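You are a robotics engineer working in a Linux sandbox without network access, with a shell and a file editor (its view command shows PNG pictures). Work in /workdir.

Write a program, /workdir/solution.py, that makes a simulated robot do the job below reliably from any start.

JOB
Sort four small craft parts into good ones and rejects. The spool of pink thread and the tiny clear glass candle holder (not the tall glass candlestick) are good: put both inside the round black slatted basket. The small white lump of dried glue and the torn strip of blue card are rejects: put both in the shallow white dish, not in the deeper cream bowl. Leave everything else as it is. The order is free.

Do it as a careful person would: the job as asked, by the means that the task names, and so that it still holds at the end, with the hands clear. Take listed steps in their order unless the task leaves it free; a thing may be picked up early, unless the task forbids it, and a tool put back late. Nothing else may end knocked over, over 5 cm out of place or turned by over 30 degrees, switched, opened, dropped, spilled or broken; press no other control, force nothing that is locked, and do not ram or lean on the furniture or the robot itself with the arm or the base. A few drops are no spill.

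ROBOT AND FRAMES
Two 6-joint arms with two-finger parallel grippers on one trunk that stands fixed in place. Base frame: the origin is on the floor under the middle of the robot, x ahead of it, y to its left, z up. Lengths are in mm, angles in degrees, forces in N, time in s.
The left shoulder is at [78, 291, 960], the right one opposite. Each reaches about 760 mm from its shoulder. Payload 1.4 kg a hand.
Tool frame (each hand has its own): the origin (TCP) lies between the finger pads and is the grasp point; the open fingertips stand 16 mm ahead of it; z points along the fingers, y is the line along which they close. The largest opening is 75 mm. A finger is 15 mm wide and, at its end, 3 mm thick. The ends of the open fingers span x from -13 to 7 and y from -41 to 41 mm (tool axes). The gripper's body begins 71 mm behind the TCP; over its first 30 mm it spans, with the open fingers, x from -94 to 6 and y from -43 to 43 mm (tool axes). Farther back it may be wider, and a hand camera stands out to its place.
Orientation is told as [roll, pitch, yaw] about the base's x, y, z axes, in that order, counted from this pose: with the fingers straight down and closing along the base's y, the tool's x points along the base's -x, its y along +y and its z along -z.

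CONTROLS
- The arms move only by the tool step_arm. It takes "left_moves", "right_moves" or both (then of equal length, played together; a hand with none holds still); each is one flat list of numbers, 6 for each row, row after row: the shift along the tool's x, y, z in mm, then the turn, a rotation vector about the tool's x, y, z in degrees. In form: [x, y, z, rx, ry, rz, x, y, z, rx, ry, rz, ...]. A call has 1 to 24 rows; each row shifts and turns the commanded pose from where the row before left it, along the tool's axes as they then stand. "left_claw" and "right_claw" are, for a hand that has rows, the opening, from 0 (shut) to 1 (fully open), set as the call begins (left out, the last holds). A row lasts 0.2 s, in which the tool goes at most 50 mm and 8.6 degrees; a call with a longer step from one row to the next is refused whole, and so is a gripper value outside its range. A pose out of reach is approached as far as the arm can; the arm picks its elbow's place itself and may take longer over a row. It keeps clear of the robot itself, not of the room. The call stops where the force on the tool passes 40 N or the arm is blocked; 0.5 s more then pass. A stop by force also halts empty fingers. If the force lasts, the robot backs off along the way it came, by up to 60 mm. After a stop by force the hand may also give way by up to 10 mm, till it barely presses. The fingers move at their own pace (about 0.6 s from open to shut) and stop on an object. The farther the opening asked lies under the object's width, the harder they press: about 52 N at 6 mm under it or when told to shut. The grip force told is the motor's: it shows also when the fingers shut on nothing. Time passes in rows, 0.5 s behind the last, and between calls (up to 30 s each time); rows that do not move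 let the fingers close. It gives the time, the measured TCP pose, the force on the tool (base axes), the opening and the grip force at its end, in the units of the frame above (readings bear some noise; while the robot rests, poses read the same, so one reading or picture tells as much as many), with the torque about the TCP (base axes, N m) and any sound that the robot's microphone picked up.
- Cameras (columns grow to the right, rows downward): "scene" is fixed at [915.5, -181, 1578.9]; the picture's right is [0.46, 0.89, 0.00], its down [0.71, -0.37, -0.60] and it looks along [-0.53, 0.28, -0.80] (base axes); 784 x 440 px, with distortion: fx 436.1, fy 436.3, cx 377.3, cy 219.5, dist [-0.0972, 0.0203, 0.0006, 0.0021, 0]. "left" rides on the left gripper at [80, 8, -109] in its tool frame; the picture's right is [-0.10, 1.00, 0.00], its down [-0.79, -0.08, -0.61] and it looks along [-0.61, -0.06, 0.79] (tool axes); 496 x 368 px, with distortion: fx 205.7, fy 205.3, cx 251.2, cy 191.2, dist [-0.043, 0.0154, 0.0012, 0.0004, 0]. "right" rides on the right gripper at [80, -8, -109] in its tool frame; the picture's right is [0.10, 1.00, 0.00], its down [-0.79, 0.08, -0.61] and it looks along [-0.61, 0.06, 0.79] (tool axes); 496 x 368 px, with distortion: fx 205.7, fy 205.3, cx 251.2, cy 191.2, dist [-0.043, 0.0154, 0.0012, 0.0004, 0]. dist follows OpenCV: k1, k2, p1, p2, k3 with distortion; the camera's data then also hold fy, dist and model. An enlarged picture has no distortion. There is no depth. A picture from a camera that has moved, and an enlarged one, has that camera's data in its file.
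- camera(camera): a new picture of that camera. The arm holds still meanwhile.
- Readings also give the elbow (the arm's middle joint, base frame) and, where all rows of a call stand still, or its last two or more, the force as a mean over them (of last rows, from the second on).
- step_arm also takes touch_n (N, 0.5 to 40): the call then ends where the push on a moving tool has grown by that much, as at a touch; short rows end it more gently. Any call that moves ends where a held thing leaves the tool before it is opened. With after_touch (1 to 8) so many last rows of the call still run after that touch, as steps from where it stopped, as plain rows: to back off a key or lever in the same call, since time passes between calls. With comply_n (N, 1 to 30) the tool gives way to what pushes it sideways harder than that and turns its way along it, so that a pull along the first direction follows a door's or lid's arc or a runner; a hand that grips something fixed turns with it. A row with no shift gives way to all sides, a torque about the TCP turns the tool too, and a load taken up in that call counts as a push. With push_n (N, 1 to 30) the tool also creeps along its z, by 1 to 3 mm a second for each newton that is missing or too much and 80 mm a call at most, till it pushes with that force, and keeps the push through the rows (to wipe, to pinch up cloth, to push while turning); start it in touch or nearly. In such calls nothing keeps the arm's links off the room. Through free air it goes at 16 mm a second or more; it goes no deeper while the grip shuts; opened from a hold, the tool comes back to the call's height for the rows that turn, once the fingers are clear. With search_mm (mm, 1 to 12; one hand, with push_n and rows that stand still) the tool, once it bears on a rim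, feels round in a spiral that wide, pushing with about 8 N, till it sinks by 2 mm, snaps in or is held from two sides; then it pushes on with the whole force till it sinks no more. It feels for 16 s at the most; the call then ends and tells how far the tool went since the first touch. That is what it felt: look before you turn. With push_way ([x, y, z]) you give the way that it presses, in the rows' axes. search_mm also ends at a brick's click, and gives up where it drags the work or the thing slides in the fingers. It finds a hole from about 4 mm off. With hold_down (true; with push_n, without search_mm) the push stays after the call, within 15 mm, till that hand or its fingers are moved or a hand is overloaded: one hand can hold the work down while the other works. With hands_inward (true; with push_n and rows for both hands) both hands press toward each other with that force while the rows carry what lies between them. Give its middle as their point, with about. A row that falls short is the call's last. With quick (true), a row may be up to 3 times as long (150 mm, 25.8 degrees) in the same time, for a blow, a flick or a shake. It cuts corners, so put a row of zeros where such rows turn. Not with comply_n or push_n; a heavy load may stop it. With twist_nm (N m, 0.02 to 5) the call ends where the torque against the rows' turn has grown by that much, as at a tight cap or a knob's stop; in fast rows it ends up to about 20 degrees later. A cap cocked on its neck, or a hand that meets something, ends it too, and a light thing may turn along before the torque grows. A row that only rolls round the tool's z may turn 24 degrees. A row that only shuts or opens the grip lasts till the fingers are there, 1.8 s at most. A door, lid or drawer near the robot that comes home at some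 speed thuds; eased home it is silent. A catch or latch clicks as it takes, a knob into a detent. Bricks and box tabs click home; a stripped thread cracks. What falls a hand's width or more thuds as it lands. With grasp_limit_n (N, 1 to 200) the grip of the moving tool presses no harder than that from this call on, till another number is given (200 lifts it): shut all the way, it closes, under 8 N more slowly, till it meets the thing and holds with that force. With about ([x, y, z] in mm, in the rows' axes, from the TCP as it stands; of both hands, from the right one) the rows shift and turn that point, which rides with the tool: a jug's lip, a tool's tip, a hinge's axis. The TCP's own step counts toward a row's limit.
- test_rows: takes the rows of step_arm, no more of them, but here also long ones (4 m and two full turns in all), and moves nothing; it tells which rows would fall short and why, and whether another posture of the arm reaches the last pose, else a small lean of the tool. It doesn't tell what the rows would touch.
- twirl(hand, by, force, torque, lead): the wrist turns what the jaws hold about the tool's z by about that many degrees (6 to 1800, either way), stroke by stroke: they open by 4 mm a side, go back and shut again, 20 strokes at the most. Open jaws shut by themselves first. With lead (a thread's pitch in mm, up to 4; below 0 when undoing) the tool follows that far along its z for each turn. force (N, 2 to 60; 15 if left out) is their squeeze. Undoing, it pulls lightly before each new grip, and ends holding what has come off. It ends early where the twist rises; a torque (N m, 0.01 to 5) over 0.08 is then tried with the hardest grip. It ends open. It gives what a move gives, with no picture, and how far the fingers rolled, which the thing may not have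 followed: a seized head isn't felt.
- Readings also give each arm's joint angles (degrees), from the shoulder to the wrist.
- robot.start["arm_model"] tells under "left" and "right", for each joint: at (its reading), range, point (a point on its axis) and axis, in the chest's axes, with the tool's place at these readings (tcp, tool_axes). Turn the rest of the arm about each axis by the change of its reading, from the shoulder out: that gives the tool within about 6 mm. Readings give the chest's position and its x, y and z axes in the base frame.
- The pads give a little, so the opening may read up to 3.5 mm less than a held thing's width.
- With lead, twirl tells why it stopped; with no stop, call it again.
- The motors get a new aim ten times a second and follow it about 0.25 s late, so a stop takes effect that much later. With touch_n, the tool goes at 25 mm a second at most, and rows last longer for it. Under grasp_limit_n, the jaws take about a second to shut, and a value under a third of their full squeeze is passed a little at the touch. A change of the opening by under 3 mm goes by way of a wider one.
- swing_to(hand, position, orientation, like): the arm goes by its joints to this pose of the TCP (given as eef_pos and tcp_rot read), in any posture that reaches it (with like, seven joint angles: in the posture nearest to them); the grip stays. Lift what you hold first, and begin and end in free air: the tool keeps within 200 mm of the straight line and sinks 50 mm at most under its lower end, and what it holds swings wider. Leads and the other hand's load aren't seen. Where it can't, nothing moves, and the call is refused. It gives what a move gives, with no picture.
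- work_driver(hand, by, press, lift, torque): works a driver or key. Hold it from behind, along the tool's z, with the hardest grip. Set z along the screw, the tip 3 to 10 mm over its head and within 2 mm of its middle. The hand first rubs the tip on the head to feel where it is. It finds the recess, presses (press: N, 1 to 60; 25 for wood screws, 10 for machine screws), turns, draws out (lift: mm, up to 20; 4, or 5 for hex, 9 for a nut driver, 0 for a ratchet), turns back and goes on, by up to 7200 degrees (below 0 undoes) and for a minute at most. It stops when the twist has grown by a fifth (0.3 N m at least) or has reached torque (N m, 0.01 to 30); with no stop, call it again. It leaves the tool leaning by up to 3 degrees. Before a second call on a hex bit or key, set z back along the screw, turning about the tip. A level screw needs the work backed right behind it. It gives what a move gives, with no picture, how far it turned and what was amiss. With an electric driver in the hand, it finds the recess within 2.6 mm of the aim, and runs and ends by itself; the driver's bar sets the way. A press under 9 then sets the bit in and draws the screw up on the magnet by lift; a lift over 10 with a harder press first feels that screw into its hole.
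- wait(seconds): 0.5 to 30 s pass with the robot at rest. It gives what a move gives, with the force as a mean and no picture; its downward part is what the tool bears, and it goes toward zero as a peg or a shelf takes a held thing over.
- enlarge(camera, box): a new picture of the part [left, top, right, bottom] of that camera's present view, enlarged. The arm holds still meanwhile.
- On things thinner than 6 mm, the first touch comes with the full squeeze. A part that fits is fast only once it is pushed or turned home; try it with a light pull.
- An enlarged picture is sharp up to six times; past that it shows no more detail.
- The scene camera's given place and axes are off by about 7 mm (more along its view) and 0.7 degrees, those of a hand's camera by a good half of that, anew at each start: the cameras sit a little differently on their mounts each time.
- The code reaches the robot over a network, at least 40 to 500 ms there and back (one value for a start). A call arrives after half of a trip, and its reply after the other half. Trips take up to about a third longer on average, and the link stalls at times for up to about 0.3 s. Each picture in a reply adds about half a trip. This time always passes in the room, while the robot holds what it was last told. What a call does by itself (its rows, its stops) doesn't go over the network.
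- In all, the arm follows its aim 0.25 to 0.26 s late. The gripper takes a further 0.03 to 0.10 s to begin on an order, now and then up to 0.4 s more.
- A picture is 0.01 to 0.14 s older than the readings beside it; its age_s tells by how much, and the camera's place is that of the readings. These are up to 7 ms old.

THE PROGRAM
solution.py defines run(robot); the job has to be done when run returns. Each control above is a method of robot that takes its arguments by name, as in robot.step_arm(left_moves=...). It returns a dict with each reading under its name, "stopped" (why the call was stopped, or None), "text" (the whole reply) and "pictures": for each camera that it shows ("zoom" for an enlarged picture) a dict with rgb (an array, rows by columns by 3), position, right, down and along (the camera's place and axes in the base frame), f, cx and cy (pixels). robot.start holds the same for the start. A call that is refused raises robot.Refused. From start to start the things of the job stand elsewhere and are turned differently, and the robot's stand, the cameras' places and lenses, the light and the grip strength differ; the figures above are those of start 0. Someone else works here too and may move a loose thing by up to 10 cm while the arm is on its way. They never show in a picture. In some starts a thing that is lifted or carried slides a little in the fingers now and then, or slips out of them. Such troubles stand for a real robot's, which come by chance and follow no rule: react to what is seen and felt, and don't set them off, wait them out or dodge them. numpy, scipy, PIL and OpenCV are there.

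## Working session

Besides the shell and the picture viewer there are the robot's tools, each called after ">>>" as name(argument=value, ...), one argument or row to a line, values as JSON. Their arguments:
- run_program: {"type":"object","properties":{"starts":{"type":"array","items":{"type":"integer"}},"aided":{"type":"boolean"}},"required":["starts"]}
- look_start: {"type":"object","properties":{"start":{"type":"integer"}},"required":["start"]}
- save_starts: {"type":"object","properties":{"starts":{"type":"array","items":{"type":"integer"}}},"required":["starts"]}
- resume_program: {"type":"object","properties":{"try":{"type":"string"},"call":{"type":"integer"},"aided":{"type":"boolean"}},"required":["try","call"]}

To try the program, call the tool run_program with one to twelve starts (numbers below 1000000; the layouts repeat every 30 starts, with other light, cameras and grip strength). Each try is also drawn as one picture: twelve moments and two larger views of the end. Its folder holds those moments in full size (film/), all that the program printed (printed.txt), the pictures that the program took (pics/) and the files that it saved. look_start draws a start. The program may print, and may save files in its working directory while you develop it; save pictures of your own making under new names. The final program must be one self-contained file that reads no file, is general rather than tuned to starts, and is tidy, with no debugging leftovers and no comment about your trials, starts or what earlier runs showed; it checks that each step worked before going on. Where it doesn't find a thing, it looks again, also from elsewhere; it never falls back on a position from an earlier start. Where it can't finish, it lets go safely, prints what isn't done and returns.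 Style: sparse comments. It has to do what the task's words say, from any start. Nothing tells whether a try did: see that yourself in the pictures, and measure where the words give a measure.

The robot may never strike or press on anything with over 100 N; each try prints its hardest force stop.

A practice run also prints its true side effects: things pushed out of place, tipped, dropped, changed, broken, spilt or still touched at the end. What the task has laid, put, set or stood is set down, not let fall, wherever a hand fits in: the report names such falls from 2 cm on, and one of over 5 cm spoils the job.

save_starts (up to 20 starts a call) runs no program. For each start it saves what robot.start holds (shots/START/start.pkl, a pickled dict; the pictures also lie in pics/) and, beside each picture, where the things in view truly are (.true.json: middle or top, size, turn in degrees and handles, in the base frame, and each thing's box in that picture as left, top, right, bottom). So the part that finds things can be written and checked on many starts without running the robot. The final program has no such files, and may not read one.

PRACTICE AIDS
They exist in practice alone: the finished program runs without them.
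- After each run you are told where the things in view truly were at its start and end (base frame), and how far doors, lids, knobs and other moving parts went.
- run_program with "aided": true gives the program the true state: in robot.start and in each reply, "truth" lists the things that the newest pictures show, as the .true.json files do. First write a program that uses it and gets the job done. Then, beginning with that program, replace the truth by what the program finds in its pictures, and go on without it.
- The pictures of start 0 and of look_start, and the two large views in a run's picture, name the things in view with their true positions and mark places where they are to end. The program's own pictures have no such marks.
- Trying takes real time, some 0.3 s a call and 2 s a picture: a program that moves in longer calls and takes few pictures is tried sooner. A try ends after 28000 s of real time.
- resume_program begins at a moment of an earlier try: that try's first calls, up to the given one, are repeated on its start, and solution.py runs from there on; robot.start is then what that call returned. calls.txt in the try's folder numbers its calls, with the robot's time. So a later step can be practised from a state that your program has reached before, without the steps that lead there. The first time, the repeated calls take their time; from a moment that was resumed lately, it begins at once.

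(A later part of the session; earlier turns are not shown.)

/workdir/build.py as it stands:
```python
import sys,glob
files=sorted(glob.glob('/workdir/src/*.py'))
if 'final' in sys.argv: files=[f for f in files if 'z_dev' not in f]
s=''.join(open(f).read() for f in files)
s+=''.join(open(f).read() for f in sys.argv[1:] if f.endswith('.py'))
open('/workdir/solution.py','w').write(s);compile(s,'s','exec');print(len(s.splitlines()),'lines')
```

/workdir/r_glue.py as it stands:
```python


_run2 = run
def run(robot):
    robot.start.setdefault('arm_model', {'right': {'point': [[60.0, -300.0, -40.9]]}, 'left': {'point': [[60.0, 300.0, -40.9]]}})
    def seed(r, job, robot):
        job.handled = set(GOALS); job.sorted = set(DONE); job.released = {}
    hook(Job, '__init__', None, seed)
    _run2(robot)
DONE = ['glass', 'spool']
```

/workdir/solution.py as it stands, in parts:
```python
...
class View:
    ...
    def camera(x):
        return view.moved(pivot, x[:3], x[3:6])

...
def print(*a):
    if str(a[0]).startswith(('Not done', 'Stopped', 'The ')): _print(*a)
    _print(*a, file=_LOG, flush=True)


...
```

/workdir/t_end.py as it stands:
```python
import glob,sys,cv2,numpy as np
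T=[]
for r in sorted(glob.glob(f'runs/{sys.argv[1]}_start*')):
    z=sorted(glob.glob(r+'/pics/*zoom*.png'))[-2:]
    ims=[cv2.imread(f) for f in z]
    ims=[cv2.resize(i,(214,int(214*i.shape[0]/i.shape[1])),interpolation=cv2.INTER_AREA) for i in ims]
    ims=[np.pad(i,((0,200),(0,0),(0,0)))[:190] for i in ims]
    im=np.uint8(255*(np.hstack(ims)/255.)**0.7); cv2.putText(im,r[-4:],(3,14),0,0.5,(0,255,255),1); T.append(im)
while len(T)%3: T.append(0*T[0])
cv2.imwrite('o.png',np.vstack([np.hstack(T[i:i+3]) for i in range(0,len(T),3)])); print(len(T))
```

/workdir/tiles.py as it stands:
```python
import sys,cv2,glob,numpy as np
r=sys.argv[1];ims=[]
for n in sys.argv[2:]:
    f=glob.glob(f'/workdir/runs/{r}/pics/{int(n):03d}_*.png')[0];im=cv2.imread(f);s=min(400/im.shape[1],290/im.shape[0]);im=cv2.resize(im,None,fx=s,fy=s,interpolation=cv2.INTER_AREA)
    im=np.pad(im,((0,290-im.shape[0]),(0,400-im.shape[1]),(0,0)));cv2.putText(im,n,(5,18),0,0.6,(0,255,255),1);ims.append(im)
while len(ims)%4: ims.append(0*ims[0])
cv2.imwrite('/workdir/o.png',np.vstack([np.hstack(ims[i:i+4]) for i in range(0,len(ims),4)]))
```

```bash
cd /workdir && python3 brief.py 057 | cut -c1-700; grep -v sight runs/057_start477/dev.txt | sed '/PICK glue/,$d' | grep -e plan -e shut -e picked -e landed | cut -c1-200
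```

```text
057_start477 
   CARD ! no grasp plan card 0.92 at [584. -10.] yaw 2 err [-0.8  0.2] eyaw 0 over s0.90(0,3) ! shove plan (array([-94.9,  -3.3,   0. ]), array([49.5,  1.7,  5. ]), array([ 45.9,   0.5, -13.5])) L-0.6 nudge#25 mv:card(-50,1,0)#25 ! shoved #28 tips 42.6 cmd [ 4.8 -3.6 10.4] F [ 1.6  0.5 -2.5] gap 75.1 0.0 obj(tool) [49.9 -6.3 36.2] z 754.0 tilt 117 !failed#28 gap75.1 ! not inside card none survey 
   CARD s0.82(-2,3) s0.44(-11,3) L-1.8 L-1.9 nudge#61 L-1.1 L-1.8 g0.9 f5 f5 nudge#78 nudge#79 nudge#80 nudge#81 mv:card(-4,2,-3)#81 
   GLUE s1.13(0,0) s1.11(-1,1) L-2.4 g36.8 f4 f3 nudge#113 mv:wad(2,1,-7)#115 nudge#115
! no grasp plan card 0.92 at [584. -10.] yaw 2 err [-0.8  0.2] eyaw 0
  plan tilt 17 yaw -10 roll -30 gap 42 r 539 skew 0
  plan tilt 33 yaw -32 roll -39 gap 32 r 552 skew -11
! shove plan (array([-94.9,  -3.3,   0. ]), array([49.5,  1.7,  5. ]), array([ 45.9,   0.5, -13.5]))
  shut    #20 tips 72.2 cmd [ 1.7 -7.2 -8.6] F [-4.6 -1.1  0.5] gap 0.0 13.9 obj(tool) [ 85.6 -10.7  32.7] z 754.0 tilt 117
  landed  #24 tips -0.6 cmd [  1.5  -9.9 -14.3] F [-10.5  -5.4   4.7] gap 0.0 14.7 obj(tool) [ 36.2  10.1 -16.6] z 754.0 tilt 117
  shut    #26 tips -0.4 cmd [-15.4 -10.  -14.2] F [4.9 1.6 0. ] gap 0.0 15.1 obj(tool) [15.9  5.6  1.6] z 754.0 tilt 118
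  plan tilt 34 yaw -31 roll -44 gap 32 r 554 skew -24
  plan tilt 33 yaw -31 roll -45 gap 32 r 555 skew -24
  plan tilt 31 yaw -34 roll -42 gap 32 r 547 skew -17
  landed  #52 tips -1.8 cmd [ 2.  -8.1 -9.3] F [-3.3 -3.2  3.4] gap 31.6 0.1 obj(tool) [-6.1 -0.9 21.3] z 754.0 tilt 117
  landed  #59 tips -1.9 cmd [  3.5  -8.3 -11.1] F [-3.7 -3.8  5.3] gap 31.6 0.1 obj(tool) [-2.  -1.6 16.8] z 754.0 tilt 117
  shut    #61 tips 1.4 cmd [ -1.8  -8.5 -14.2] F [-2.9 -1.3  3.3] gap 8.4 6.2 obj(tool) [ 2.7  1.  15.4] z 755.0 tilt 128
  landed  #63 tips -1.1 cmd [ -1.5  -8.9 -15.7] F [-1.3  0.1  3.8] gap 23.5 0.1 obj(tool) [ 0.9  2.8 15.1] z 754.0 tilt 117
  shut    #64 tips -0.8 cmd [ -2.7 -10.5 -16.1] F [-3.1 -1.2  3.5] gap 11.9 3.3 obj(tool) [ 1.8  0.9 14.8] z 754.0 tilt 118
  landed  #66 tips -1.8 cmd [ -3.5 -11.5 -19.3] F [-4.9 -3.3  4.1] gap 23.2 0.3 obj(tool) [ 1.  -0.1 14.5] z 754.0 tilt 117
  shut    #67 tips -1.1 cmd [ -4.6 -10.4 -19.7] F [-4.9 -4.3  3.9] gap 11.9 2.1 obj(tool) [ 2.3  0.8 13.8] z 754.0 tilt 119
  picked  #70 tips 27.1 cmd [15.  14.2 26.8] F [ 3.8  2.8 -1.1] gap 0.9 9.5 obj(tool) [ 1.1  1.4 17.8] z 780.0 tilt 152
```

```bash
cd /workdir && python3 build.py final && awk 'length>120' solution.py | wc -l && (python3 -m pyflakes solution.py 2>/dev/null; true) && diff solution_050.bak solution.py; cp solution.py solution_058.bak
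```

```text
1319 lines
0
791c791,792
<     It shuns the attitudes that have failed, and keeps to the last pose where it can.
---
>     It shuns the attitudes that have failed, and keeps to the last pose where it can. A card that is hemmed in or
>     leans on a rim is taken near its free end.
799,802c800,803
<         freedom = 50 if part.kind == "glue" else 30
<         skew, flip, tilt, lean, gap = grid(np.linspace(-1, 1, 11), [0, 180], np.arange(0, 51, 5),
<                                            np.arange(-30, 31, 5), gaps)
<         heading = part.yaw + flip + freedom * skew
---
>         freedom, ends = 50 if part.kind == "glue" else 30, [0, -23, 23] if part.kind == "card" else [0]
>         skew, flip, tilt, lean, gap, end = grid(np.linspace(-1, 1, 11), [0, 180], np.arange(0, 51, 5),
>                                                 np.arange(-30, 31, 5), gaps, ends)
>         heading, at = part.yaw + flip + freedom * skew, part.at + end[:, None] * level(part.yaw)
803a805
>         cost += np.abs(end)
807c809
<         heading, ahead = outward + swing, ahead + extra[:, None]
---
>         heading, ahead, at = outward + swing, ahead + extra[:, None], part.at
814c816
<     p = part.at + height * UP - ahead * R[..., 2]
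---
>     p = at + height * UP - ahead * R[..., 2]
834a837,838
>     behind = part.shape[:, 0].max() + 15
> 
835a840,842
>         track = part.at + np.arange(-behind, SHOVE, 5)[:, None] * level(way)
>         if any(norm(track - o.at).min() < WALLS[o.kind][1][0] - 9 for o in obstacles if o.kind in WALLS):
>             return False
844c851
<     p = part.at - (part.shape[:, 0].max() + 15) * along + 5 * UP - 16 * R[..., 2]
---
>     p = part.at - behind * along + 5 * UP - 16 * R[..., 2]
1047c1054
<         part = match_part(self.masked(close, kind), old, kind in self.handled)
---
>         part = match_part(close if kind == "spool" else self.masked(close, kind), old, kind in self.handled)
```

>>> run_program(
  starts=[5010,5011,5012,5013,5014,5015,5016,5017,5018,5019],
  aided=false,
)

```text
start 5010: the program ran to its end; ended at 265 s after 153 calls; force stops 0; side effects: none; picture: runs/058_start5010/film.png
truly, at the start (base frame, mm): thread spool middle [414.0, 55.0, 771.0], turned 78.0 degrees; round slatted basket middle [659.0, 2.0, 788.0], turned -45.0 degrees; small glass candle holder middle [361.0, 31.0, 764.0], turned 104.0 degrees; dried glue wad middle [292.0, 131.0, 756.0], turned -29.0 degrees; trinket dish middle [542.0, 111.0, 762.0], turned -141.0 degrees; torn card scrap middle [452.0, -44.0, 759.0], turned 53.0 degrees; ring light middle [514.0, 321.0, 955.0], turned -45.0 degrees; ring light key middle [493.0, 309.0, 772.0], slid to -0.0 (shut 0.0, open 2.0); eraser middle [553.0, -161.0, 756.0], turned -45.0 degrees; wide glue brush middle [624.0, 175.0, 756.0], turned -41.0 degrees
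truly, at the end (base frame, mm): thread spool middle [669.0, 0.0, 775.0], turned 60.0 degrees; round slatted basket middle [670.0, 4.0, 788.0], turned -44.0 degrees; small glass candle holder middle [711.0, 13.0, 772.0], turned 86.0 degrees; dried glue wad middle [534.0, 129.0, 765.0], turned -126.0 degrees; trinket dish middle [542.0, 111.0, 762.0], turned -141.0 degrees; torn card scrap middle [552.0, 104.0, 771.0], turned 38.0 degrees; glued vase middle [254.0, 648.0, 802.0], turned -45.0 degrees; shallow plastic tub middle [273.0, 668.0, 777.0], turned -28.0 degrees; glue dish middle [140.0, 755.0, 763.0], turned -26.0 degrees; silver glitter jar lid middle [133.0, 870.0, 866.0], turned -45.0 degrees; flat glue brush middle [-14.0, 845.0, 756.0], turned -53.0 degrees; silver glitter jar middle [133.0, 870.0, 811.0], turned -45.0 degrees
truly, parts that move: ring light key slides from 0 (shut) to 2 (open) mm: -0 at the start, -0 to -0 on the way, -0 at the end

start 5011: the program ran to its end; ended at 325 s after 156 calls; force stops 0; side effects: none; picture: runs/058_start5011/film.png
truly, at the start (base frame, mm): thread spool middle [526.0, -233.0, 771.0], turned 47.0 degrees; round slatted basket middle [695.0, -104.0, 788.0], turned -45.0 degrees; small glass candle holder middle [445.0, -55.0, 764.0], turned -125.0 degrees; dried glue wad middle [429.0, -118.0, 756.0], turned -54.0 degrees; trinket dish middle [567.0, 14.0, 762.0], turned 65.0 degrees; torn card scrap middle [478.0, -165.0, 759.0], turned -8.0 degrees; ring light middle [549.0, 215.0, 955.0], turned -45.0 degrees; ring light key middle [528.0, 203.0, 772.0], slid to -0.0 (shut 0.0, open 2.0)
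truly, at the end (base frame, mm): thread spool middle [665.0, -113.0, 775.0], turned 55.0 degrees; round slatted basket middle [696.0, -104.0, 788.0], turned -45.0 degrees; small glass candle holder middle [717.0, -113.0, 768.0], turned -143.0 degrees; dried glue wad middle [563.0, -4.0, 765.0], turned -77.0 degrees; trinket dish middle [567.0, 14.0, 762.0], turned 64.0 degrees; torn card scrap middle [566.0, 17.0, 767.0], turned 19.0 degrees; glue dish middle [176.0, 648.0, 763.0], turned -26.0 degrees; silver glitter jar lid middle [168.0, 764.0, 866.0], turned -45.0 degrees; glued vase middle [290.0, 542.0, 802.0], turned -45.0 degrees; flat glue brush middle [22.0, 739.0, 756.0], turned -53.0 degrees; silver glitter jar middle [168.0, 764.0, 811.0], turned -45.0 degrees; shallow plastic tub middle [309.0, 562.0, 777.0], turned -28.0 degrees; glue bottle lid middle [95.0, 823.0, 861.0], turned 105.0 degrees; glue bottle middle [95.0, 823.0, 807.0], turned 105.0 degrees; tall glass candlestick middle [260.0, 790.0, 852.0], turned -35.0 degrees
truly, parts that move: ring light key slides from 0 (shut) to 2 (open) mm: -0 at the start, -0 to -0 on the way, -0 at the end; tripod clamp jaw slides from -2 (shut) to 20 (open) mm: -0.3 at the start, -0.3 to -0.3 on the way, -0.3 at the end

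start 5012: the program ran to its end; ended at 476 s after 241 calls; force stops 0; side effects: none; picture: runs/058_start5012/film.png
truly, at the start (base frame, mm): thread spool middle [620.0, 25.0, 771.0], turned -1.0 degrees; round slatted basket middle [737.0, -133.0, 788.0], turned -36.0 degrees; small glass candle holder middle [562.0, -70.0, 764.0], turned 128.0 degrees; dried glue wad middle [374.0, 104.0, 756.0], turned 69.0 degrees; trinket dish middle [512.0, 53.0, 762.0], turned -44.0 degrees; torn card scrap middle [440.0, -98.0, 759.0], turned -23.0 degrees; ring light middle [585.0, 251.0, 955.0], turned -45.0 degrees; ring light key middle [563.0, 239.0, 772.0], slid to -0.0 (shut 0.0, open 2.0)
truly, at the end (base frame, mm): thread spool middle [723.0, -139.0, 775.0], turned -16.0 degrees; round slatted basket middle [736.0, -133.0, 788.0], turned -36.0 degrees; small glass candle holder middle [758.0, -121.0, 768.0], turned 145.0 degrees; dried glue wad middle [502.0, 63.0, 764.0], turned 142.0 degrees; trinket dish middle [512.0, 52.0, 762.0], turned -44.0 degrees; torn card scrap middle [518.0, 45.0, 770.0], turned 41.0 degrees; glue dish middle [211.0, 684.0, 763.0], turned -26.0 degrees; glued vase middle [325.0, 578.0, 802.0], turned -45.0 degrees; silver glitter jar lid middle [203.0, 799.0, 866.0], turned -45.0 degrees; flat glue brush middle [57.0, 774.0, 756.0], turned -53.0 degrees; shallow plastic tub middle [344.0, 598.0, 777.0], turned -28.0 degrees; silver glitter jar middle [203.0, 799.0, 811.0], turned -45.0 degrees; glue bottle lid middle [130.0, 858.0, 861.0], turned 105.0 degrees; plastic offcut middle [129.0, 815.0, 751.0], turned -38.0 degrees; glue bottle middle [130.0, 858.0, 807.0], turned 105.0 degrees; tall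 glass candlestick middle [296.0, 825.0, 852.0], turned -35.0 degrees
truly, parts that move: ring light key slides from 0 (shut) to 2 (open) mm: -0 at the start, -0 to -0 on the way, -0 at the end

start 5013: the program ran to its end; ended at 281 s after 141 calls; force stops 0; side effects: none; picture: runs/058_start5013/film.png
truly, at the start (base frame, mm): thread spool middle [532.0, -126.0, 771.0], turned -67.0 degrees; round slatted basket middle [684.0, -102.0, 788.0], turned -44.0 degrees; small glass candle holder middle [558.0, -33.0, 764.0], turned -120.0 degrees; dried glue wad middle [380.0, -35.0, 756.0], turned -145.0 degrees; trinket dish middle [476.0, 131.0, 762.0], turned 138.0 degrees; torn card scrap middle [489.0, -40.0, 759.0], turned 146.0 degrees; ring light middle [549.0, 286.0, 955.0], turned -45.0 degrees; ring light key middle [528.0, 274.0, 772.0], slid to -0.0 (shut 0.0, open 2.0)
truly, at the end (base frame, mm): thread spool middle [668.0, -110.0, 775.0], turned -66.0 degrees; round slatted basket middle [684.0, -102.0, 788.0], turned -44.0 degrees; small glass candle holder middle [706.0, -108.0, 768.0], turned -129.0 degrees; dried glue wad middle [463.0, 110.0, 768.0], turned -50.0 degrees; trinket dish middle [476.0, 131.0, 762.0], turned 138.0 degrees; torn card scrap middle [477.0, 134.0, 767.0], turned 152.0 degrees; glued vase middle [290.0, 613.0, 802.0], turned -45.0 degrees; glue dish middle [176.0, 719.0, 763.0], turned -26.0 degrees; shallow plastic tub middle [309.0, 633.0, 777.0], turned -28.0 degrees; silver glitter jar lid middle [168.0, 834.0, 866.0], turned -45.0 degrees; flat glue brush middle [22.0, 810.0, 756.0], turned -53.0 degrees; silver glitter jar middle [168.0, 834.0, 811.0], turned -45.0 degrees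; glue bottle lid middle [95.0, 894.0, 861.0], turned 105.0 degrees
truly, parts that move: ring light key slides from 0 (shut) to 2 (open) mm: -0 at the start, -0 to -0 on the way, -0 at the end

start 5014: the program ran to its end; ended at 279 s after 161 calls; force stops 0; side effects: none; picture: runs/058_start5014/film.png
truly, at the start (base frame, mm): thread spool middle [371.0, -30.0, 771.0], turned 83.0 degrees; round slatted basket middle [624.0, -33.0, 788.0], turned -45.0 degrees; small glass candle holder middle [395.0, -80.0, 764.0], turned 160.0 degrees; dried glue wad middle [382.0, 52.0, 756.0], turned -34.0 degrees; trinket dish middle [475.0, 115.0, 762.0], turned -45.0 degrees; torn card scrap middle [503.0, -112.0, 759.0], turned 42.0 degrees; ring light middle [479.0, 286.0, 955.0], turned -45.0 degrees; eraser middle [518.0, -196.0, 756.0], turned -45.0 degrees; ring light key middle [457.0, 274.0, 772.0], slid to -0.0 (shut 0.0, open 2.0); wide glue brush middle [589.0, 139.0, 756.0], turned -41.0 degrees
truly, at the end (base frame, mm): thread spool middle [623.0, -4.0, 775.0], turned 111.0 degrees; round slatted basket middle [624.0, -33.0, 788.0], turned -45.0 degrees; small glass candle holder middle [647.0, -41.0, 768.0], turned 99.0 degrees; dried glue wad middle [490.0, 108.0, 764.0], turned 1.0 degrees; trinket dish middle [475.0, 115.0, 762.0], turned -45.0 degrees; torn card scrap middle [471.0, 122.0, 771.0], turned 46.0 degrees; glued vase middle [219.0, 613.0, 802.0], turned -45.0 degrees; shallow plastic tub middle [238.0, 633.0, 777.0], turned -28.0 degrees
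truly, parts that move: ring light key slides from 0 (shut) to 2 (open) mm: -0 at the start, -0 to -0 on the way, -0 at the end; tripod clamp jaw slides from -2 (shut) to 20 (open) mm: -0.3 at the start, -0.3 to -0.3 on the way, -0.3 at the end

start 5015: the program ran to its end; ended at 313 s after 144 calls; force stops 0; side effects: none; picture: runs/058_start5015/film.png
truly, at the start (base frame, mm): thread spool middle [400.0, -74.0, 771.0], turned -156.0 degrees; round slatted basket middle [653.0, -133.0, 788.0], turned 54.0 degrees; small glass candle holder middle [533.0, 24.0, 764.0], turned 17.0 degrees; dried glue wad middle [282.0, -15.0, 756.0], turned -125.0 degrees; trinket dish middle [395.0, 101.0, 762.0], turned 149.0 degrees; torn card scrap middle [467.0, -153.0, 759.0], turned -171.0 degrees; ring light middle [514.0, 251.0, 955.0], turned -45.0 degrees; eraser middle [553.0, -231.0, 756.0], turned -45.0 degrees; ring light key middle [493.0, 238.0, 772.0], slid to -0.0 (shut 0.0, open 2.0)
truly, at the end (base frame, mm): thread spool middle [628.0, -144.0, 775.0], turned -164.0 degrees; round slatted basket middle [653.0, -133.0, 788.0], turned 54.0 degrees; small glass candle holder middle [666.0, -120.0, 768.0], turned 0.0 degrees; dried glue wad middle [384.0, 109.0, 764.0], turned 125.0 degrees; trinket dish middle [395.0, 101.0, 762.0], turned 149.0 degrees; torn card scrap middle [403.0, 97.0, 770.0], turned -121.0 degrees; glued vase middle [254.0, 578.0, 802.0], turned -45.0 degrees; glue dish middle [140.0, 684.0, 763.0], turned -26.0 degrees; shallow plastic tub middle [273.0, 598.0, 777.0], turned -28.0 degrees; silver glitter jar lid middle [133.0, 799.0, 866.0], turned -45.0 degrees; silver glitter jar middle [133.0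, 799.0, 811.0], turned -45.0 degrees; flat glue brush middle [-14.0, 774.0, 756.0], turned -53.0 degrees; glue bottle lid middle [60.0, 858.0, 861.0], turned 105.0 degrees; tall glass candlestick middle [225.0, 825.0, 852.0], turned -35.0 degrees; glue bottle middle [60.0, 858.0, 807.0], turned 105.0 degrees; print key middle [331.0, 833.0, 1007.0], slid to -0.0 (shut 0.0, open 2.0)
truly, parts that move: ring light key slides from 0 (shut) to 2 (open) mm: -0 at the start, -0 to -0 on the way, -0 at the end; print key slides from 0 (shut) to 2 (open) mm: -0 at the start, -0 to -0 on the way, -0 at the end

start 5016: the program ran to its end; ended at 545 s after 283 calls; force stops 1, the hardest at 40 N; side effects: none; picture: runs/058_start5016/film.png
truly, at the start (base frame, mm): thread spool middle [525.0, -106.0, 771.0], turned -164.0 degrees; round slatted basket middle [624.0, -33.0, 788.0], turned -45.0 degrees; small glass candle holder middle [446.0, -114.0, 764.0], turned -129.0 degrees; dried glue wad middle [279.0, 65.0, 756.0], turned -47.0 degrees; trinket dish middle [480.0, 66.0, 762.0], turned 129.0 degrees; torn card scrap middle [383.0, -44.0, 759.0], turned -26.0 degrees; ring light middle [479.0, 286.0, 955.0], turned -45.0 degrees; ring light key middle [457.0, 274.0, 772.0], slid to -0.0 (shut 0.0, open 2.0); wide glue brush middle [589.0, 139.0, 756.0], turned -41.0 degrees; brush water cup middle [561.0, 366.0, 793.0], turned -45.0 degrees; bead bowl middle [629.0, 262.0, 773.0], turned -45.0 degrees
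truly, at the end (base frame, mm): thread spool middle [607.0, -51.0, 775.0], turned -143.0 degrees; round slatted basket middle [624.0, -33.0, 788.0], turned -45.0 degrees; small glass candle holder middle [632.0, -13.0, 768.0], turned -127.0 degrees; dried glue wad middle [480.0, 66.0, 764.0], turned -63.0 degrees; trinket dish middle [480.0, 66.0, 762.0], turned 129.0 degrees; torn card scrap middle [458.0, 24.0, 783.0], turned -4.0 degrees; glued vase middle [219.0, 613.0, 802.0], turned -45.0 degrees; shallow plastic tub middle [238.0, 633.0, 777.0], turned -28.0 degrees; glue dish middle [105.0, 719.0, 763.0], turned -26.0 degrees; silver glitter jar lid middle [97.0, 834.0, 866.0], turned -45.0 degrees; silver glitter jar middle [97.0, 834.0, 811.0], turned -45.0 degrees; flat glue brush middle [-49.0, 810.0, 756.0], turned -53.0 degrees; tall glass candlestick middle [190.0, 861.0, 852.0], turned -35.0 degrees; glue bottle lid middle [24.0, 894.0, 861.0], turned 105.0 degrees; plastic offcut middle [23.0, 851.0, 751.0], turned -38.0 degrees; print key middle [295.0, 868.0, 1007.0], slid to -0.0 (shut 0.0, open 2.0)
truly, parts that move: ring light key slides from 0 (shut) to 2 (open) mm: -0 at the start, -0 to -0 on the way, -0 at the end; tripod clamp jaw slides from -2 (shut) to 20 (open) mm: -0.3 at the start, -0.3 to -0.3 on the way, -0.3 at the end; tripod head turns from 0 (shut) to 25 (open) degrees: 0.2 at the start, 0.2 to 0.2 on the way, 0.2 at the end; print key slides from 0 (shut) to 2 (open) mm: -0 at the start, -0 to -0 on the way, -0 at the end

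start 5017: the program ran to its end; ended at 310 s after 151 calls; force stops 0; side effects: none; picture: runs/058_start5017/film.png
truly, at the start (base frame, mm): thread spool middle [414.0, -74.0, 771.0], turned -111.0 degrees; round slatted basket middle [624.0, -34.0, 788.0], turned -45.0 degrees; small glass candle holder middle [470.0, -45.0, 764.0], turned 99.0 degrees; dried glue wad middle [319.0, 119.0, 756.0], turned 76.0 degrees; trinket dish middle [491.0, 102.0, 762.0], turned 143.0 degrees; torn card scrap middle [370.0, 36.0, 759.0], turned 30.0 degrees; ring light middle [479.0, 286.0, 955.0], turned -45.0 degrees; ring light key middle [457.0, 274.0, 772.0], slid to -0.0 (shut 0.0, open 2.0); wide glue brush middle [589.0, 139.0, 756.0], turned -41.0 degrees; brush water cup middle [561.0, 366.0, 793.0], turned -45.0 degrees; bead bowl middle [629.0, 262.0, 773.0], turned -45.0 degrees; eraser middle [518.0, -196.0, 756.0], turned -45.0 degrees
truly, at the end (base frame, mm): thread spool middle [614.0, -45.0, 775.0], turned -118.0 degrees; round slatted basket middle [624.0, -34.0, 788.0], turned -45.0 degrees; small glass candle holder middle [636.0, -15.0, 768.0], turned 95.0 degrees; dried glue wad middle [506.0, 96.0, 764.0], turned -173.0 degrees; trinket dish middle [491.0, 102.0, 762.0], turned 143.0 degrees; torn card scrap middle [485.0, 106.0, 769.0], turned 49.0 degrees; glued vase middle [219.0, 613.0, 802.0], turned -45.0 degrees; shallow plastic tub middle [238.0, 633.0, 777.0], turned -28.0 degrees; glue dish middle [105.0, 719.0, 763.0], turned -26.0 degrees; silver glitter jar lid middle [98.0, 834.0, 866.0], turned -45.0 degrees; silver glitter jar middle [98.0, 834.0, 811.0], turned -45.0 degrees; flat glue brush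 middle [-49.0, 810.0, 756.0], turned -53.0 degrees; tall glass candlestick middle [190.0, 861.0, 852.0], turned -35.0 degrees; glue bottle lid middle [25.0, 894.0, 861.0], turned 105.0 degrees; tripod clamp jaw middle [396.0, 794.0, 1029.0], slid to -0.3 (shut -2.0, open 20.0); glue bottle middle [25.0, 894.0, 807.0], turned 105.0 degrees
truly, parts that move: ring light key slides from 0 (shut) to 2 (open) mm: -0 at the start, -0 to -0 on the way, -0 at the end; tripod clamp jaw slides from -2 (shut) to 20 (open) mm: -0.3 at the start, -0.3 to -0.3 on the way, -0.3 at the end; tripod head turns from 0 (shut) to 25 (open) degrees: 0.2 at the start, 0.2 to 0.2 on the way, 0.2 at the end

start 5018: the program ran to its end; ended at 435 s after 208 calls; force stops 0; side effects: none; picture: runs/058_start5018/film.png
truly, at the start (base frame, mm): thread spool middle [583.0, -173.0, 771.0], turned -31.0 degrees; round slatted basket middle [762.0, -179.0, 788.0], turned 132.0 degrees; small glass candle holder middle [438.0, -46.0, 764.0], turned 10.0 degrees; dried glue wad middle [319.0, 77.0, 756.0], turned -89.0 degrees; trinket dish middle [593.0, 58.0, 762.0], turned 112.0 degrees; torn card scrap middle [547.0, -101.0, 759.0], turned -137.0 degrees; ring light middle [585.0, 251.0, 955.0], turned -45.0 degrees; ring light key middle [563.0, 239.0, 772.0], slid to -0.0 (shut 0.0, open 2.0)
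truly, at the end (base frame, mm): thread spool middle [757.0, -182.0, 775.0], turned -33.0 degrees; round slatted basket middle [758.0, -180.0, 788.0], turned 134.0 degrees; small glass candle holder middle [799.0, -180.0, 768.0], turned -8.0 degrees; dried glue wad middle [591.0, 40.0, 766.0], turned -60.0 degrees; trinket dish middle [590.0, 61.0, 762.0], turned 109.0 degrees; torn card scrap middle [588.0, 68.0, 770.0], turned -152.0 degrees; glued vase middle [325.0, 578.0, 802.0], turned -45.0 degrees; shallow plastic tub middle [344.0, 598.0, 777.0], turned -28.0 degrees
truly, parts that move: ring light key slides from 0 (shut) to 2 (open) mm: -0 at the start, -0 to -0 on the way, -0 at the end

start 5019: the program ran to its end; ended at 296 s after 152 calls; force stops 0; side effects: none; picture: runs/058_start5019/film.png
truly, at the start (base frame, mm): thread spool middle [496.0, -24.0, 771.0], turned -40.0 degrees; round slatted basket middle [730.0, -69.0, 788.0], turned -45.0 degrees; small glass candle holder middle [442.0, 33.0, 764.0], turned 62.0 degrees; dried glue wad middle [396.0, -45.0, 756.0], turned 81.0 degrees; trinket dish middle [582.0, 80.0, 762.0], turned -45.0 degrees; torn card scrap middle [489.0, -123.0, 759.0], turned -125.0 degrees; ring light middle [585.0, 251.0, 955.0], turned -45.0 degrees; ring light key middle [564.0, 238.0, 772.0], slid to -0.0 (shut 0.0, open 2.0)
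truly, at the end (base frame, mm): thread spool middle [722.0, -78.0, 775.0], turned -55.0 degrees; round slatted basket middle [727.0, -77.0, 788.0], turned -41.0 degrees; small glass candle holder middle [764.0, -73.0, 768.0], turned 53.0 degrees; dried glue wad middle [576.0, 64.0, 764.0], turned 123.0 degrees; trinket dish middle [581.0, 79.0, 762.0], turned -45.0 degrees; torn card scrap middle [589.0, 85.0, 772.0], turned 152.0 degrees; glue dish middle [211.0, 684.0, 763.0], turned -26.0 degrees; glued vase middle [325.0, 578.0, 802.0], turned -45.0 degrees; silver glitter jar lid middle [204.0, 799.0, 866.0], turned -45.0 degrees; flat glue brush middle [57.0, 774.0, 756.0], turned -53.0 degrees; shallow plastic tub middle [344.0, 598.0, 777.0], turned -28.0 degrees; silver glitter jar middle [204.0, 799.0, 811.0], turned -45.0 degrees; glue bottle lid middle [131.0, 858.0, 861.0], turned 105.0 degrees; glue bottle middle [131.0, 858.0, 807.0], turned 105.0 degrees; tall glass candlestick middle [296.0, 825.0, 852.0], turned -35.0 degrees
truly, parts that move: ring light key slides from 0 (shut) to 2 (open) mm: -0 at the start, -0 to -0 on the way, -0 at the end
```

```bash
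cd /workdir && python3 t_end.py 058; tail -n 3 runs/058_*/printed.txt | grep -v '^$' | tr '\n' ' '
```

```text
12
==> runs/058_start5010/printed.txt <== ==> runs/058_start5011/printed.txt <== ==> runs/058_start5012/printed.txt <== ==> runs/058_start5013/printed.txt <== ==> runs/058_start5014/printed.txt <== ==> runs/058_start5015/printed.txt <== ==> runs/058_start5016/printed.txt <== ==> runs/058_start5017/printed.txt <== ==> runs/058_start5018/printed.txt <== ==> runs/058_start5019/printed.txt <== 
```

View /workdir/o.png

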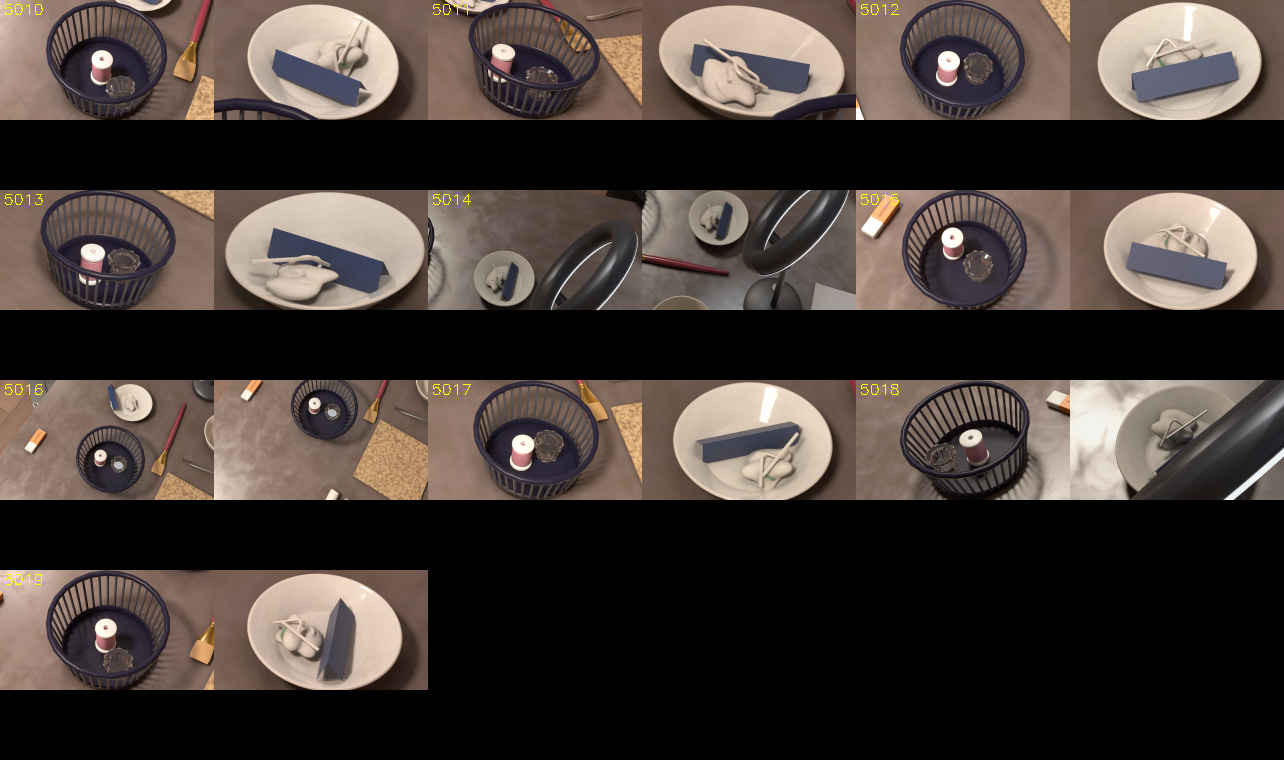

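```bash
cd /workdir && ls runs/058_start5016/pics | grep png | sed 's/.png//' | tr '\n' ' ' | cut -c330-; echo; awk '{printf "%s:%s%s ", $1, substr($4,1,1), ($4=="step_arm"? "":"*")}' runs/058_start5016/calls.txt | cut -c380-
```

```text
scene 128_scene 136_scene 137_zoom 140_right 141_zoom 142_scene 143_zoom 144_zoom 145_zoom 146_zoom 147_zoom 148_zoom 150_right 151_zoom 155_right 156_zoom 171_right 175_scene 177_scene 185_scene 186_zoom 189_right 190_zoom 191_scene 192_zoom 193_zoom 194_zoom 195_zoom 196_zoom 197_zoom 199_right 200_zoom 203_right 204_zoom 236_scene 237_zoom 240_right 241_zoom 244_right 245_zoom 255_right 259_scene 262_scene 269_scene 270_zoom 272_scene 273_zoom 274_zoom 275_scene 276_zoom 277_zoom 278_zoom 279_zoom 280_zoom 281_zoom 284_right 286_right 288_right 290_right 293_right 295_right 297_right 299_right 301_right 302_zoom 307_scene 308_zoom 309_zoom 310_scene 311_zoom 312_zoom 313_zoom 314_zoom 315_zoom 316_zoom 

 74:c* 75:e* 76:s 77:s 78:c* 79:e* 80:s 81:s 82:c* 83:e* 84:s 85:s 86:s 87:s 88:s 89:s 90:s 91:s 92:s 93:s 94:s 95:s 96:c* 97:s 98:s 99:s 100:s 101:c* 102:s 103:s 104:s 105:c* 106:s 107:s 108:s 109:s 110:s 111:s 112:c* 113:e* 114:s 115:s 116:c* 117:e* 118:c* 119:e* 120:e* 121:e* 122:e* 123:e* 124:e* 125:s 126:c* 127:e* 128:s 129:s 130:c* 131:e* 132:s 133:s 134:s 135:s 136:s 137:s 138:s 139:s 140:s 141:s 142:s 143:s 144:c* 145:s 146:s 147:s 148:c* 149:s 150:c* 151:s 152:s 153:s 154:s 155:s 156:s 157:c* 158:e* 159:s 160:s 161:c* 162:e* 163:c* 164:e* 165:e* 166:e* 167:e* 168:e* 169:e* 170:s 171:c* 172:e* 173:s 174:s 175:c* 176:e* 177:s 178:s 179:s 180:s 181:s 182:s 183:s 184:s 185:s 186:s 187:s 188:s 189:s 190:s 191:s 192:s 193:s 194:s 195:s 196:s 197:s 198:s 199:s 200:s 201:s 202:s 203:s 204:s 205:c* 206:e* 207:s 208:s 209:c* 210:e* 211:s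 212:s 213:c* 214:e* 215:s 216:s 217:s 218:s 219:s 220:s 221:s 222:s 223:c* 224:s 225:s 226:s 227:c* 228:s 229:s 230:c* 231:s 232:s 233:s 234:s 235:s 236:s 237:c* 238:e* 239:s 240:c* 241:e* 242:e* 243:c* 244:e* 245:e* 246:e* 247:e* 248:e* 249:e* 250:s 251:s 252:c* 253:s 254:c* 255:s 256:c* 257:s 258:c* 259:s 260:c* 261:s 262:c* 263:s 264:c* 265:s 266:c* 267:s 268:c* 269:e* 270:s 271:s 272:s 273:c* 274:e* 275:e* 276:c* 277:e* 278:e* 279:e* 280:e* 281:e* 282:e* 283:s 
```

```bash
cd /workdir && python3 tiles.py 058_start5016 137 141 186 190 200 204 237 270 274 302 309 255 && cat src/d_find.py | head -5 >/dev/null
```

```text
(no output)
```

View /workdir/o.png

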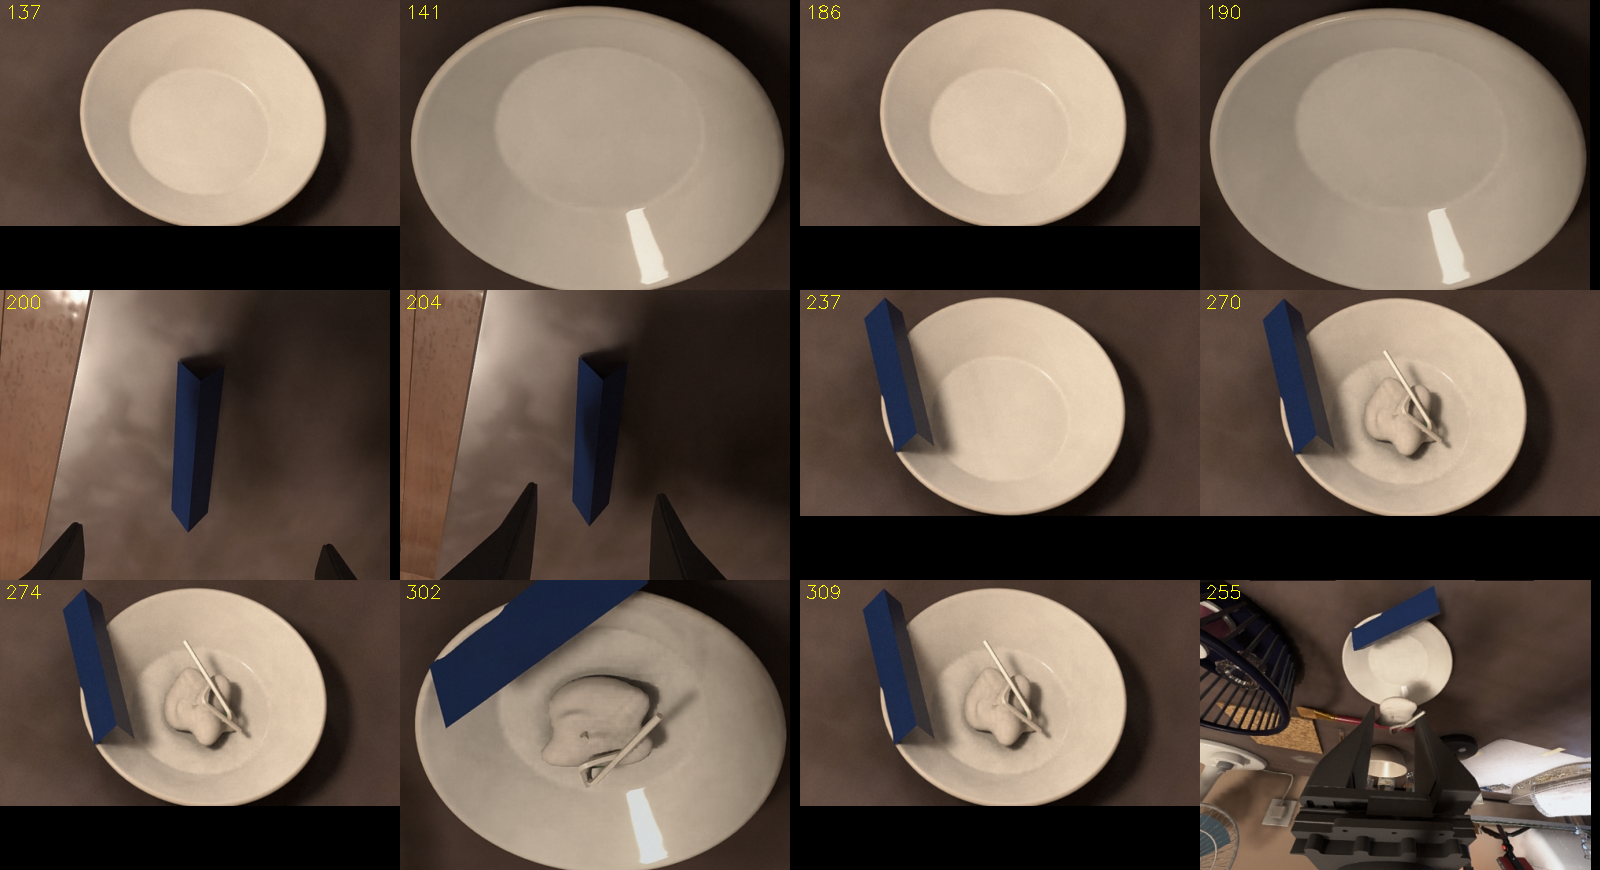

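```bash
cd /workdir && python3 build.py r_glue.py; sed -n 84,111p runs/058_start5016/calls.txt | sed 's/ s step_arm//' | tr '\n' ';'; echo; sed -n 177,204p runs/058_start5016/calls.txt | sed 's/ s step_arm//' | tr '\n' ';'
```

```text
1468 lines
84 175.6;85 177.0;86 178.5;87 179.6;88 186.7;89 188.4;90 189.4;91 190.6;92 197.6;93 201.8;94 202.8;95 207.4;96 207.7 s camera;97 209.0;98 210.4;99 211.9;100 213.0;101 213.3 s camera;102 215.1;103 216.5;104 217.7;105 218.0 s camera;106 220.3;107 222.5;108 224.3;109 228.7;110 234.3;111 236.6;
177 350.3;178 351.8;179 352.9;180 354.1;181 355.3;182 362.3;183 364.0;184 365.2;185 367.2;186 368.4;187 369.4;188 370.6;189 371.8;190 373.0;191 380.0;192 381.2;193 382.9;194 383.9;195 387.5;196 388.5;197 391.6;198 392.6;199 394.2;200 396.2;201 398.0;202 402.0;203 407.6;204 409.8;
```

>>> resume_program(
  try="058_start5016",
  call=75,
  aided=true,
)

```text
start 5016: the program ran to its end; ended at 336 s after 78 calls; force stops 0; side effects: none; picture: runs/059_start5016/film.png
truly, at the start (base frame, mm): thread spool middle [525.0, -106.0, 771.0], turned -164.0 degrees; round slatted basket middle [624.0, -33.0, 788.0], turned -45.0 degrees; small glass candle holder middle [446.0, -114.0, 764.0], turned -129.0 degrees; dried glue wad middle [279.0, 65.0, 756.0], turned -47.0 degrees; trinket dish middle [480.0, 66.0, 762.0], turned 129.0 degrees; torn card scrap middle [383.0, -44.0, 759.0], turned -26.0 degrees; ring light middle [479.0, 286.0, 955.0], turned -45.0 degrees; ring light key middle [457.0, 274.0, 772.0], slid to -0.0 (shut 0.0, open 2.0); wide glue brush middle [589.0, 139.0, 756.0], turned -41.0 degrees; brush water cup middle [561.0, 366.0, 793.0], turned -45.0 degrees; bead bowl middle [629.0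, 262.0, 773.0], turned -45.0 degrees
truly, at the end (base frame, mm): thread spool middle [607.0, -51.0, 775.0], turned -143.0 degrees; round slatted basket middle [624.0, -33.0, 788.0], turned -45.0 degrees; small glass candle holder middle [632.0, -13.0, 768.0], turned -127.0 degrees; dried glue wad middle [474.0, 47.0, 766.0], turned -104.0 degrees; trinket dish middle [480.0, 66.0, 762.0], turned 129.0 degrees; torn card scrap middle [480.0, 67.0, 769.0], turned 11.0 degrees; glued vase middle [219.0, 613.0, 802.0], turned -45.0 degrees; shallow plastic tub middle [238.0, 633.0, 777.0], turned -28.0 degrees; glue dish middle [105.0, 719.0, 763.0], turned -26.0 degrees; silver glitter jar lid middle [97.0, 834.0, 866.0], turned -45.0 degrees; silver glitter jar middle [97.0, 834.0, 811.0], turned -45.0 degrees; flat glue brush middle [-49.0, 810.0, 756.0], turned -53.0 degrees; glue bottle lid middle [24.0, 894.0, 861.0], turned 105.0 degrees; tall glass candlestick middle [190.0, 861.0, 852.0], turned -35.0 degrees; plastic offcut middle [23.0, 851.0, 751.0], turned -38.0 degrees; print key middle [295.0, 868.0, 1007.0], slid to -0.0 (shut 0.0, open 2.0)
truly, parts that move: ring light key slides from 0 (shut) to 2 (open) mm: -0 at the start, -0 to -0 on the way, -0 at the end; tripod clamp jaw slides from -2 (shut) to 20 (open) mm: -0.3 at the start, -0.3 to -0.3 on the way, -0.3 at the end; tripod head turns from 0 (shut) to 25 (open) degrees: 0.2 at the start, 0.2 to 0.2 on the way, 0.2 at the end; print key slides from 0 (shut) to 2 (open) mm: -0 at the start, -0 to -0 on the way, -0 at the end
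```

```bash
cd /workdir && python3 build.py; python3 brief.py 059
```

```text
1458 lines
059_start5016 
   CARD s0.88(-3,3) s0.87(-3,3) L0.4 g16.8 f9 f10 mv:card(-1,3,-4)#34 
   GLUE s1.02(0,2) s1.09(0,2) L-0.4 g36.6 f21 f20 mv:wad(10,-3,-18)#66 mv:card(-4,8,-2)#66
```

>>> resume_program(
  try="058_start5016",
  call=0,
  aided=true,
)

```text
refused: call: 1 to 283 in that try
```

```bash
cd /workdir && cat > r_probe.py <<'E'
def run(robot):
    s=robot.start
    print(s['text'][:900])
    r=robot.camera(camera='scene')
    r=robot.camera(camera='right')
    print([ (t['centre'],t['tilt']) for t in r.get('truth',[]) if 'card' in t['name']], r['right_eef_pos'], r['right_tcp_rot'], r['right_finger_gap'])
E
cp r_probe.py solution.py; ls runs/058_start5016/film; python3 tiles.py 058_start5016 115 119 123 126 128 156 171 175 2>/dev/null || ls runs/058_start5016/pics | grep png | sed 's/.png//' | tr '\n' ' ' | cut -c200-345
```

```text
00_0s.png
01_41s.png
02_77s.png
03_105s.png
04_152s.png
05_209s.png
06_295s.png
07_350s.png
08_452s.png
09_479s.png
10_535s.png
11_545s.png
 061_zoom 065_right 066_zoom 075_right 079_scene 084_scene 092_scene 093_zoom 096_right 097_zoom 101_right 102_zoom 118_right 124_scene 128_scene 
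```

>>> resume_program(
  try="058_start5016",
  call=88,
  aided=true,
)

```text
start 5016: the program crashed; ended at 188 s after 2 calls; force stops 0; side effects: none; picture: runs/060_start5016/film.png
truly, at the start (base frame, mm): thread spool middle [525.0, -106.0, 771.0], turned -164.0 degrees; round slatted basket middle [624.0, -33.0, 788.0], turned -45.0 degrees; small glass candle holder middle [446.0, -114.0, 764.0], turned -129.0 degrees; dried glue wad middle [279.0, 65.0, 756.0], turned -47.0 degrees; trinket dish middle [480.0, 66.0, 762.0], turned 129.0 degrees; torn card scrap middle [383.0, -44.0, 759.0], turned -26.0 degrees; ring light middle [479.0, 286.0, 955.0], turned -45.0 degrees; ring light key middle [457.0, 274.0, 772.0], slid to -0.0 (shut 0.0, open 2.0); wide glue brush middle [589.0, 139.0, 756.0], turned -41.0 degrees; brush water cup middle [561.0, 366.0, 793.0], turned -45.0 degrees; bead bowl middle [629.0, 262.0, 773.0], turned -45.0 degrees
truly, at the end (base frame, mm): thread spool middle [607.0, -51.0, 775.0], turned -143.0 degrees; round slatted basket middle [624.0, -33.0, 788.0], turned -45.0 degrees; small glass candle holder middle [632.0, -13.0, 768.0], turned -127.0 degrees; dried glue wad middle [279.0, 65.0, 756.0], turned -47.0 degrees; trinket dish middle [480.0, 66.0, 762.0], turned 129.0 degrees; torn card scrap middle [383.0, -44.0, 759.0], turned -26.0 degrees; eraser middle [518.0, -196.0, 756.0], turned -45.0 degrees; glued vase middle [219.0, 613.0, 802.0], turned -45.0 degrees; wide glue brush middle [589.0, 139.0, 756.0], turned -41.0 degrees; shallow plastic tub middle [238.0, 633.0, 777.0], turned -28.0 degrees; glue dish middle [105.0, 719.0, 763.0], turned -26.0 degrees; ring light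 key middle [457.0, 274.0, 772.0], slid to -0.0 (shut 0.0, open 2.0); silver glitter jar lid middle [97.0, 834.0, 866.0], turned -45.0 degrees; silver glitter jar middle [97.0, 834.0, 811.0], turned -45.0 degrees; bead bowl middle [629.0, 262.0, 773.0], turned -45.0 degrees; flat glue brush middle [-49.0, 810.0, 756.0], turned -53.0 degrees
truly, parts that move: ring light key slides from 0 (shut) to 2 (open) mm: -0 at the start, -0 to -0 on the way, -0 at the end; print key slides from 0 (shut) to 2 (open) mm: -0 at the start, -0 to -0 on the way, -0 at the end
time: 186.7
left_eef_pos: [79.5, 493.5, 993.5]
left_tcp_rot: [0.0, -5.0, 85.0]
left_wrist_force: [0.5, -0.1, -0.8]
left_mean force: [0.03, -0.22, -0.04]
left_wrist_torque: [-0.01, 0.01, 0.0]
left_finger_gap: 75.0
left_grip_force: 0.1
left_joint angles: [-84.3, -11.9, 0.0, 111.4, 75.4, 90.1, 0.6]
left_elbow: [57.0, 266.1, 1218.1]
right_eef_pos: [378.7, -33.6, 767.9]
right_tcp_rot: [2.3, -10.1, -26.7]
right_wrist_force: [-0.3, -1.1, 5.7]
right_mean force: [-0.5, -0.96, 5.3]
right_wrist_torque: [-0.02, 0.04, -0.03]
right_finger_gap: 33.1
right_grip_force: 1.8
right_joint angles: [37.7, 42.5, 0.0, 95.5, 35.4, 98.1, 63.7]
right_elbow: [217.1, -179.1, 1155.0]
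right joints allow a turn about the tool's z of: [50.0, -190.0]
chest position: [-0.2, -0.1, 960.2]
chest axes: [[1.0, 0.0, 0.0001], [0.0, 1.0, 0.0], [-0.0001, 0.0, 1.0]]
Traceback (most recent call last):
  File "solution.py", line 6, in run
    print([ (t['centre'],t['tilt']) for t in r.get('truth',[]) if 'card' in t['name']], r['right_eef_pos'], r['right_tcp_rot'], r['right_finger_gap'])
                                                                                        ~^^^^^^^^^^^^^^^^^
KeyError: 'right_eef_pos'
```

```bash
cd /workdir && cp solution_058.bak solution.py; for d in $(ls runs | awk -F_ '!s[$1]++'); do echo -n "$(echo $d | cut -c1-3):$(grep -h -m1 -o -E 'SQUEEZE = \{.*' runs/$d/solution.py | grep -o -E '"card": [0-9.]+' | cut -d' ' -f2) "; done; echo; grep -h -E "grasp_limit" runs/00[1-9]_*/solution.py runs/01[0-9]_*/solution.py | sort | uniq -c | sort -rn | head; python3 tiles.py 058_start5016 102 118 171 204
```

```text
003: 004: 005: 006: 007: 008:5 009:5 010: 011:5 012:5 013:5 014:5 015:5 016:5 017:5 018:5 019:5 022:3 023:3 024:3 025: 026:3 027:3 028:3 029:3 030:3 031:3 032:3 033:3 034:3 035:3 036:3 037:3 038: 039: 040: 041:3 042:3 043:3 044:3 045:3 046:3 047:3 048: 049: 050:3 051:3 052:3 053:3 054:3 055:3 056:3 057:3 058:3 059:3 060: 
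     22         arm.grip(0, 6, grasp_limit_n=SQUEEZE[kind])
     16             arm.grip(0, 6, grasp_limit_n=SQUEEZE[kind])
      5         arm.grip(0, 6, grasp_limit_n=14); g0 = arm.gap
      3     arm.grip(target, 8, grasp_limit_n=force); out = [rel()]
      1     d.claw(h,0,grasp_limit_n=15)
```

```bash
cd /workdir && for f in $(grep -l "grasp_limit_n=force); out" runs/*/solution.py); do d=$(dirname $f); echo "== $d"; cat $d/printed.txt | cut -c1-220 | head -20; done; f=$(grep -l "grasp_limit_n=force); out" runs/*/solution.py | tail -1); sed -n '/^def trial\|^def exp\|^def test/,$p' $f | tail -45 | cut -c1-200
```

```text
== runs/019_start0
== runs/019_start24
== runs/019_start27
```

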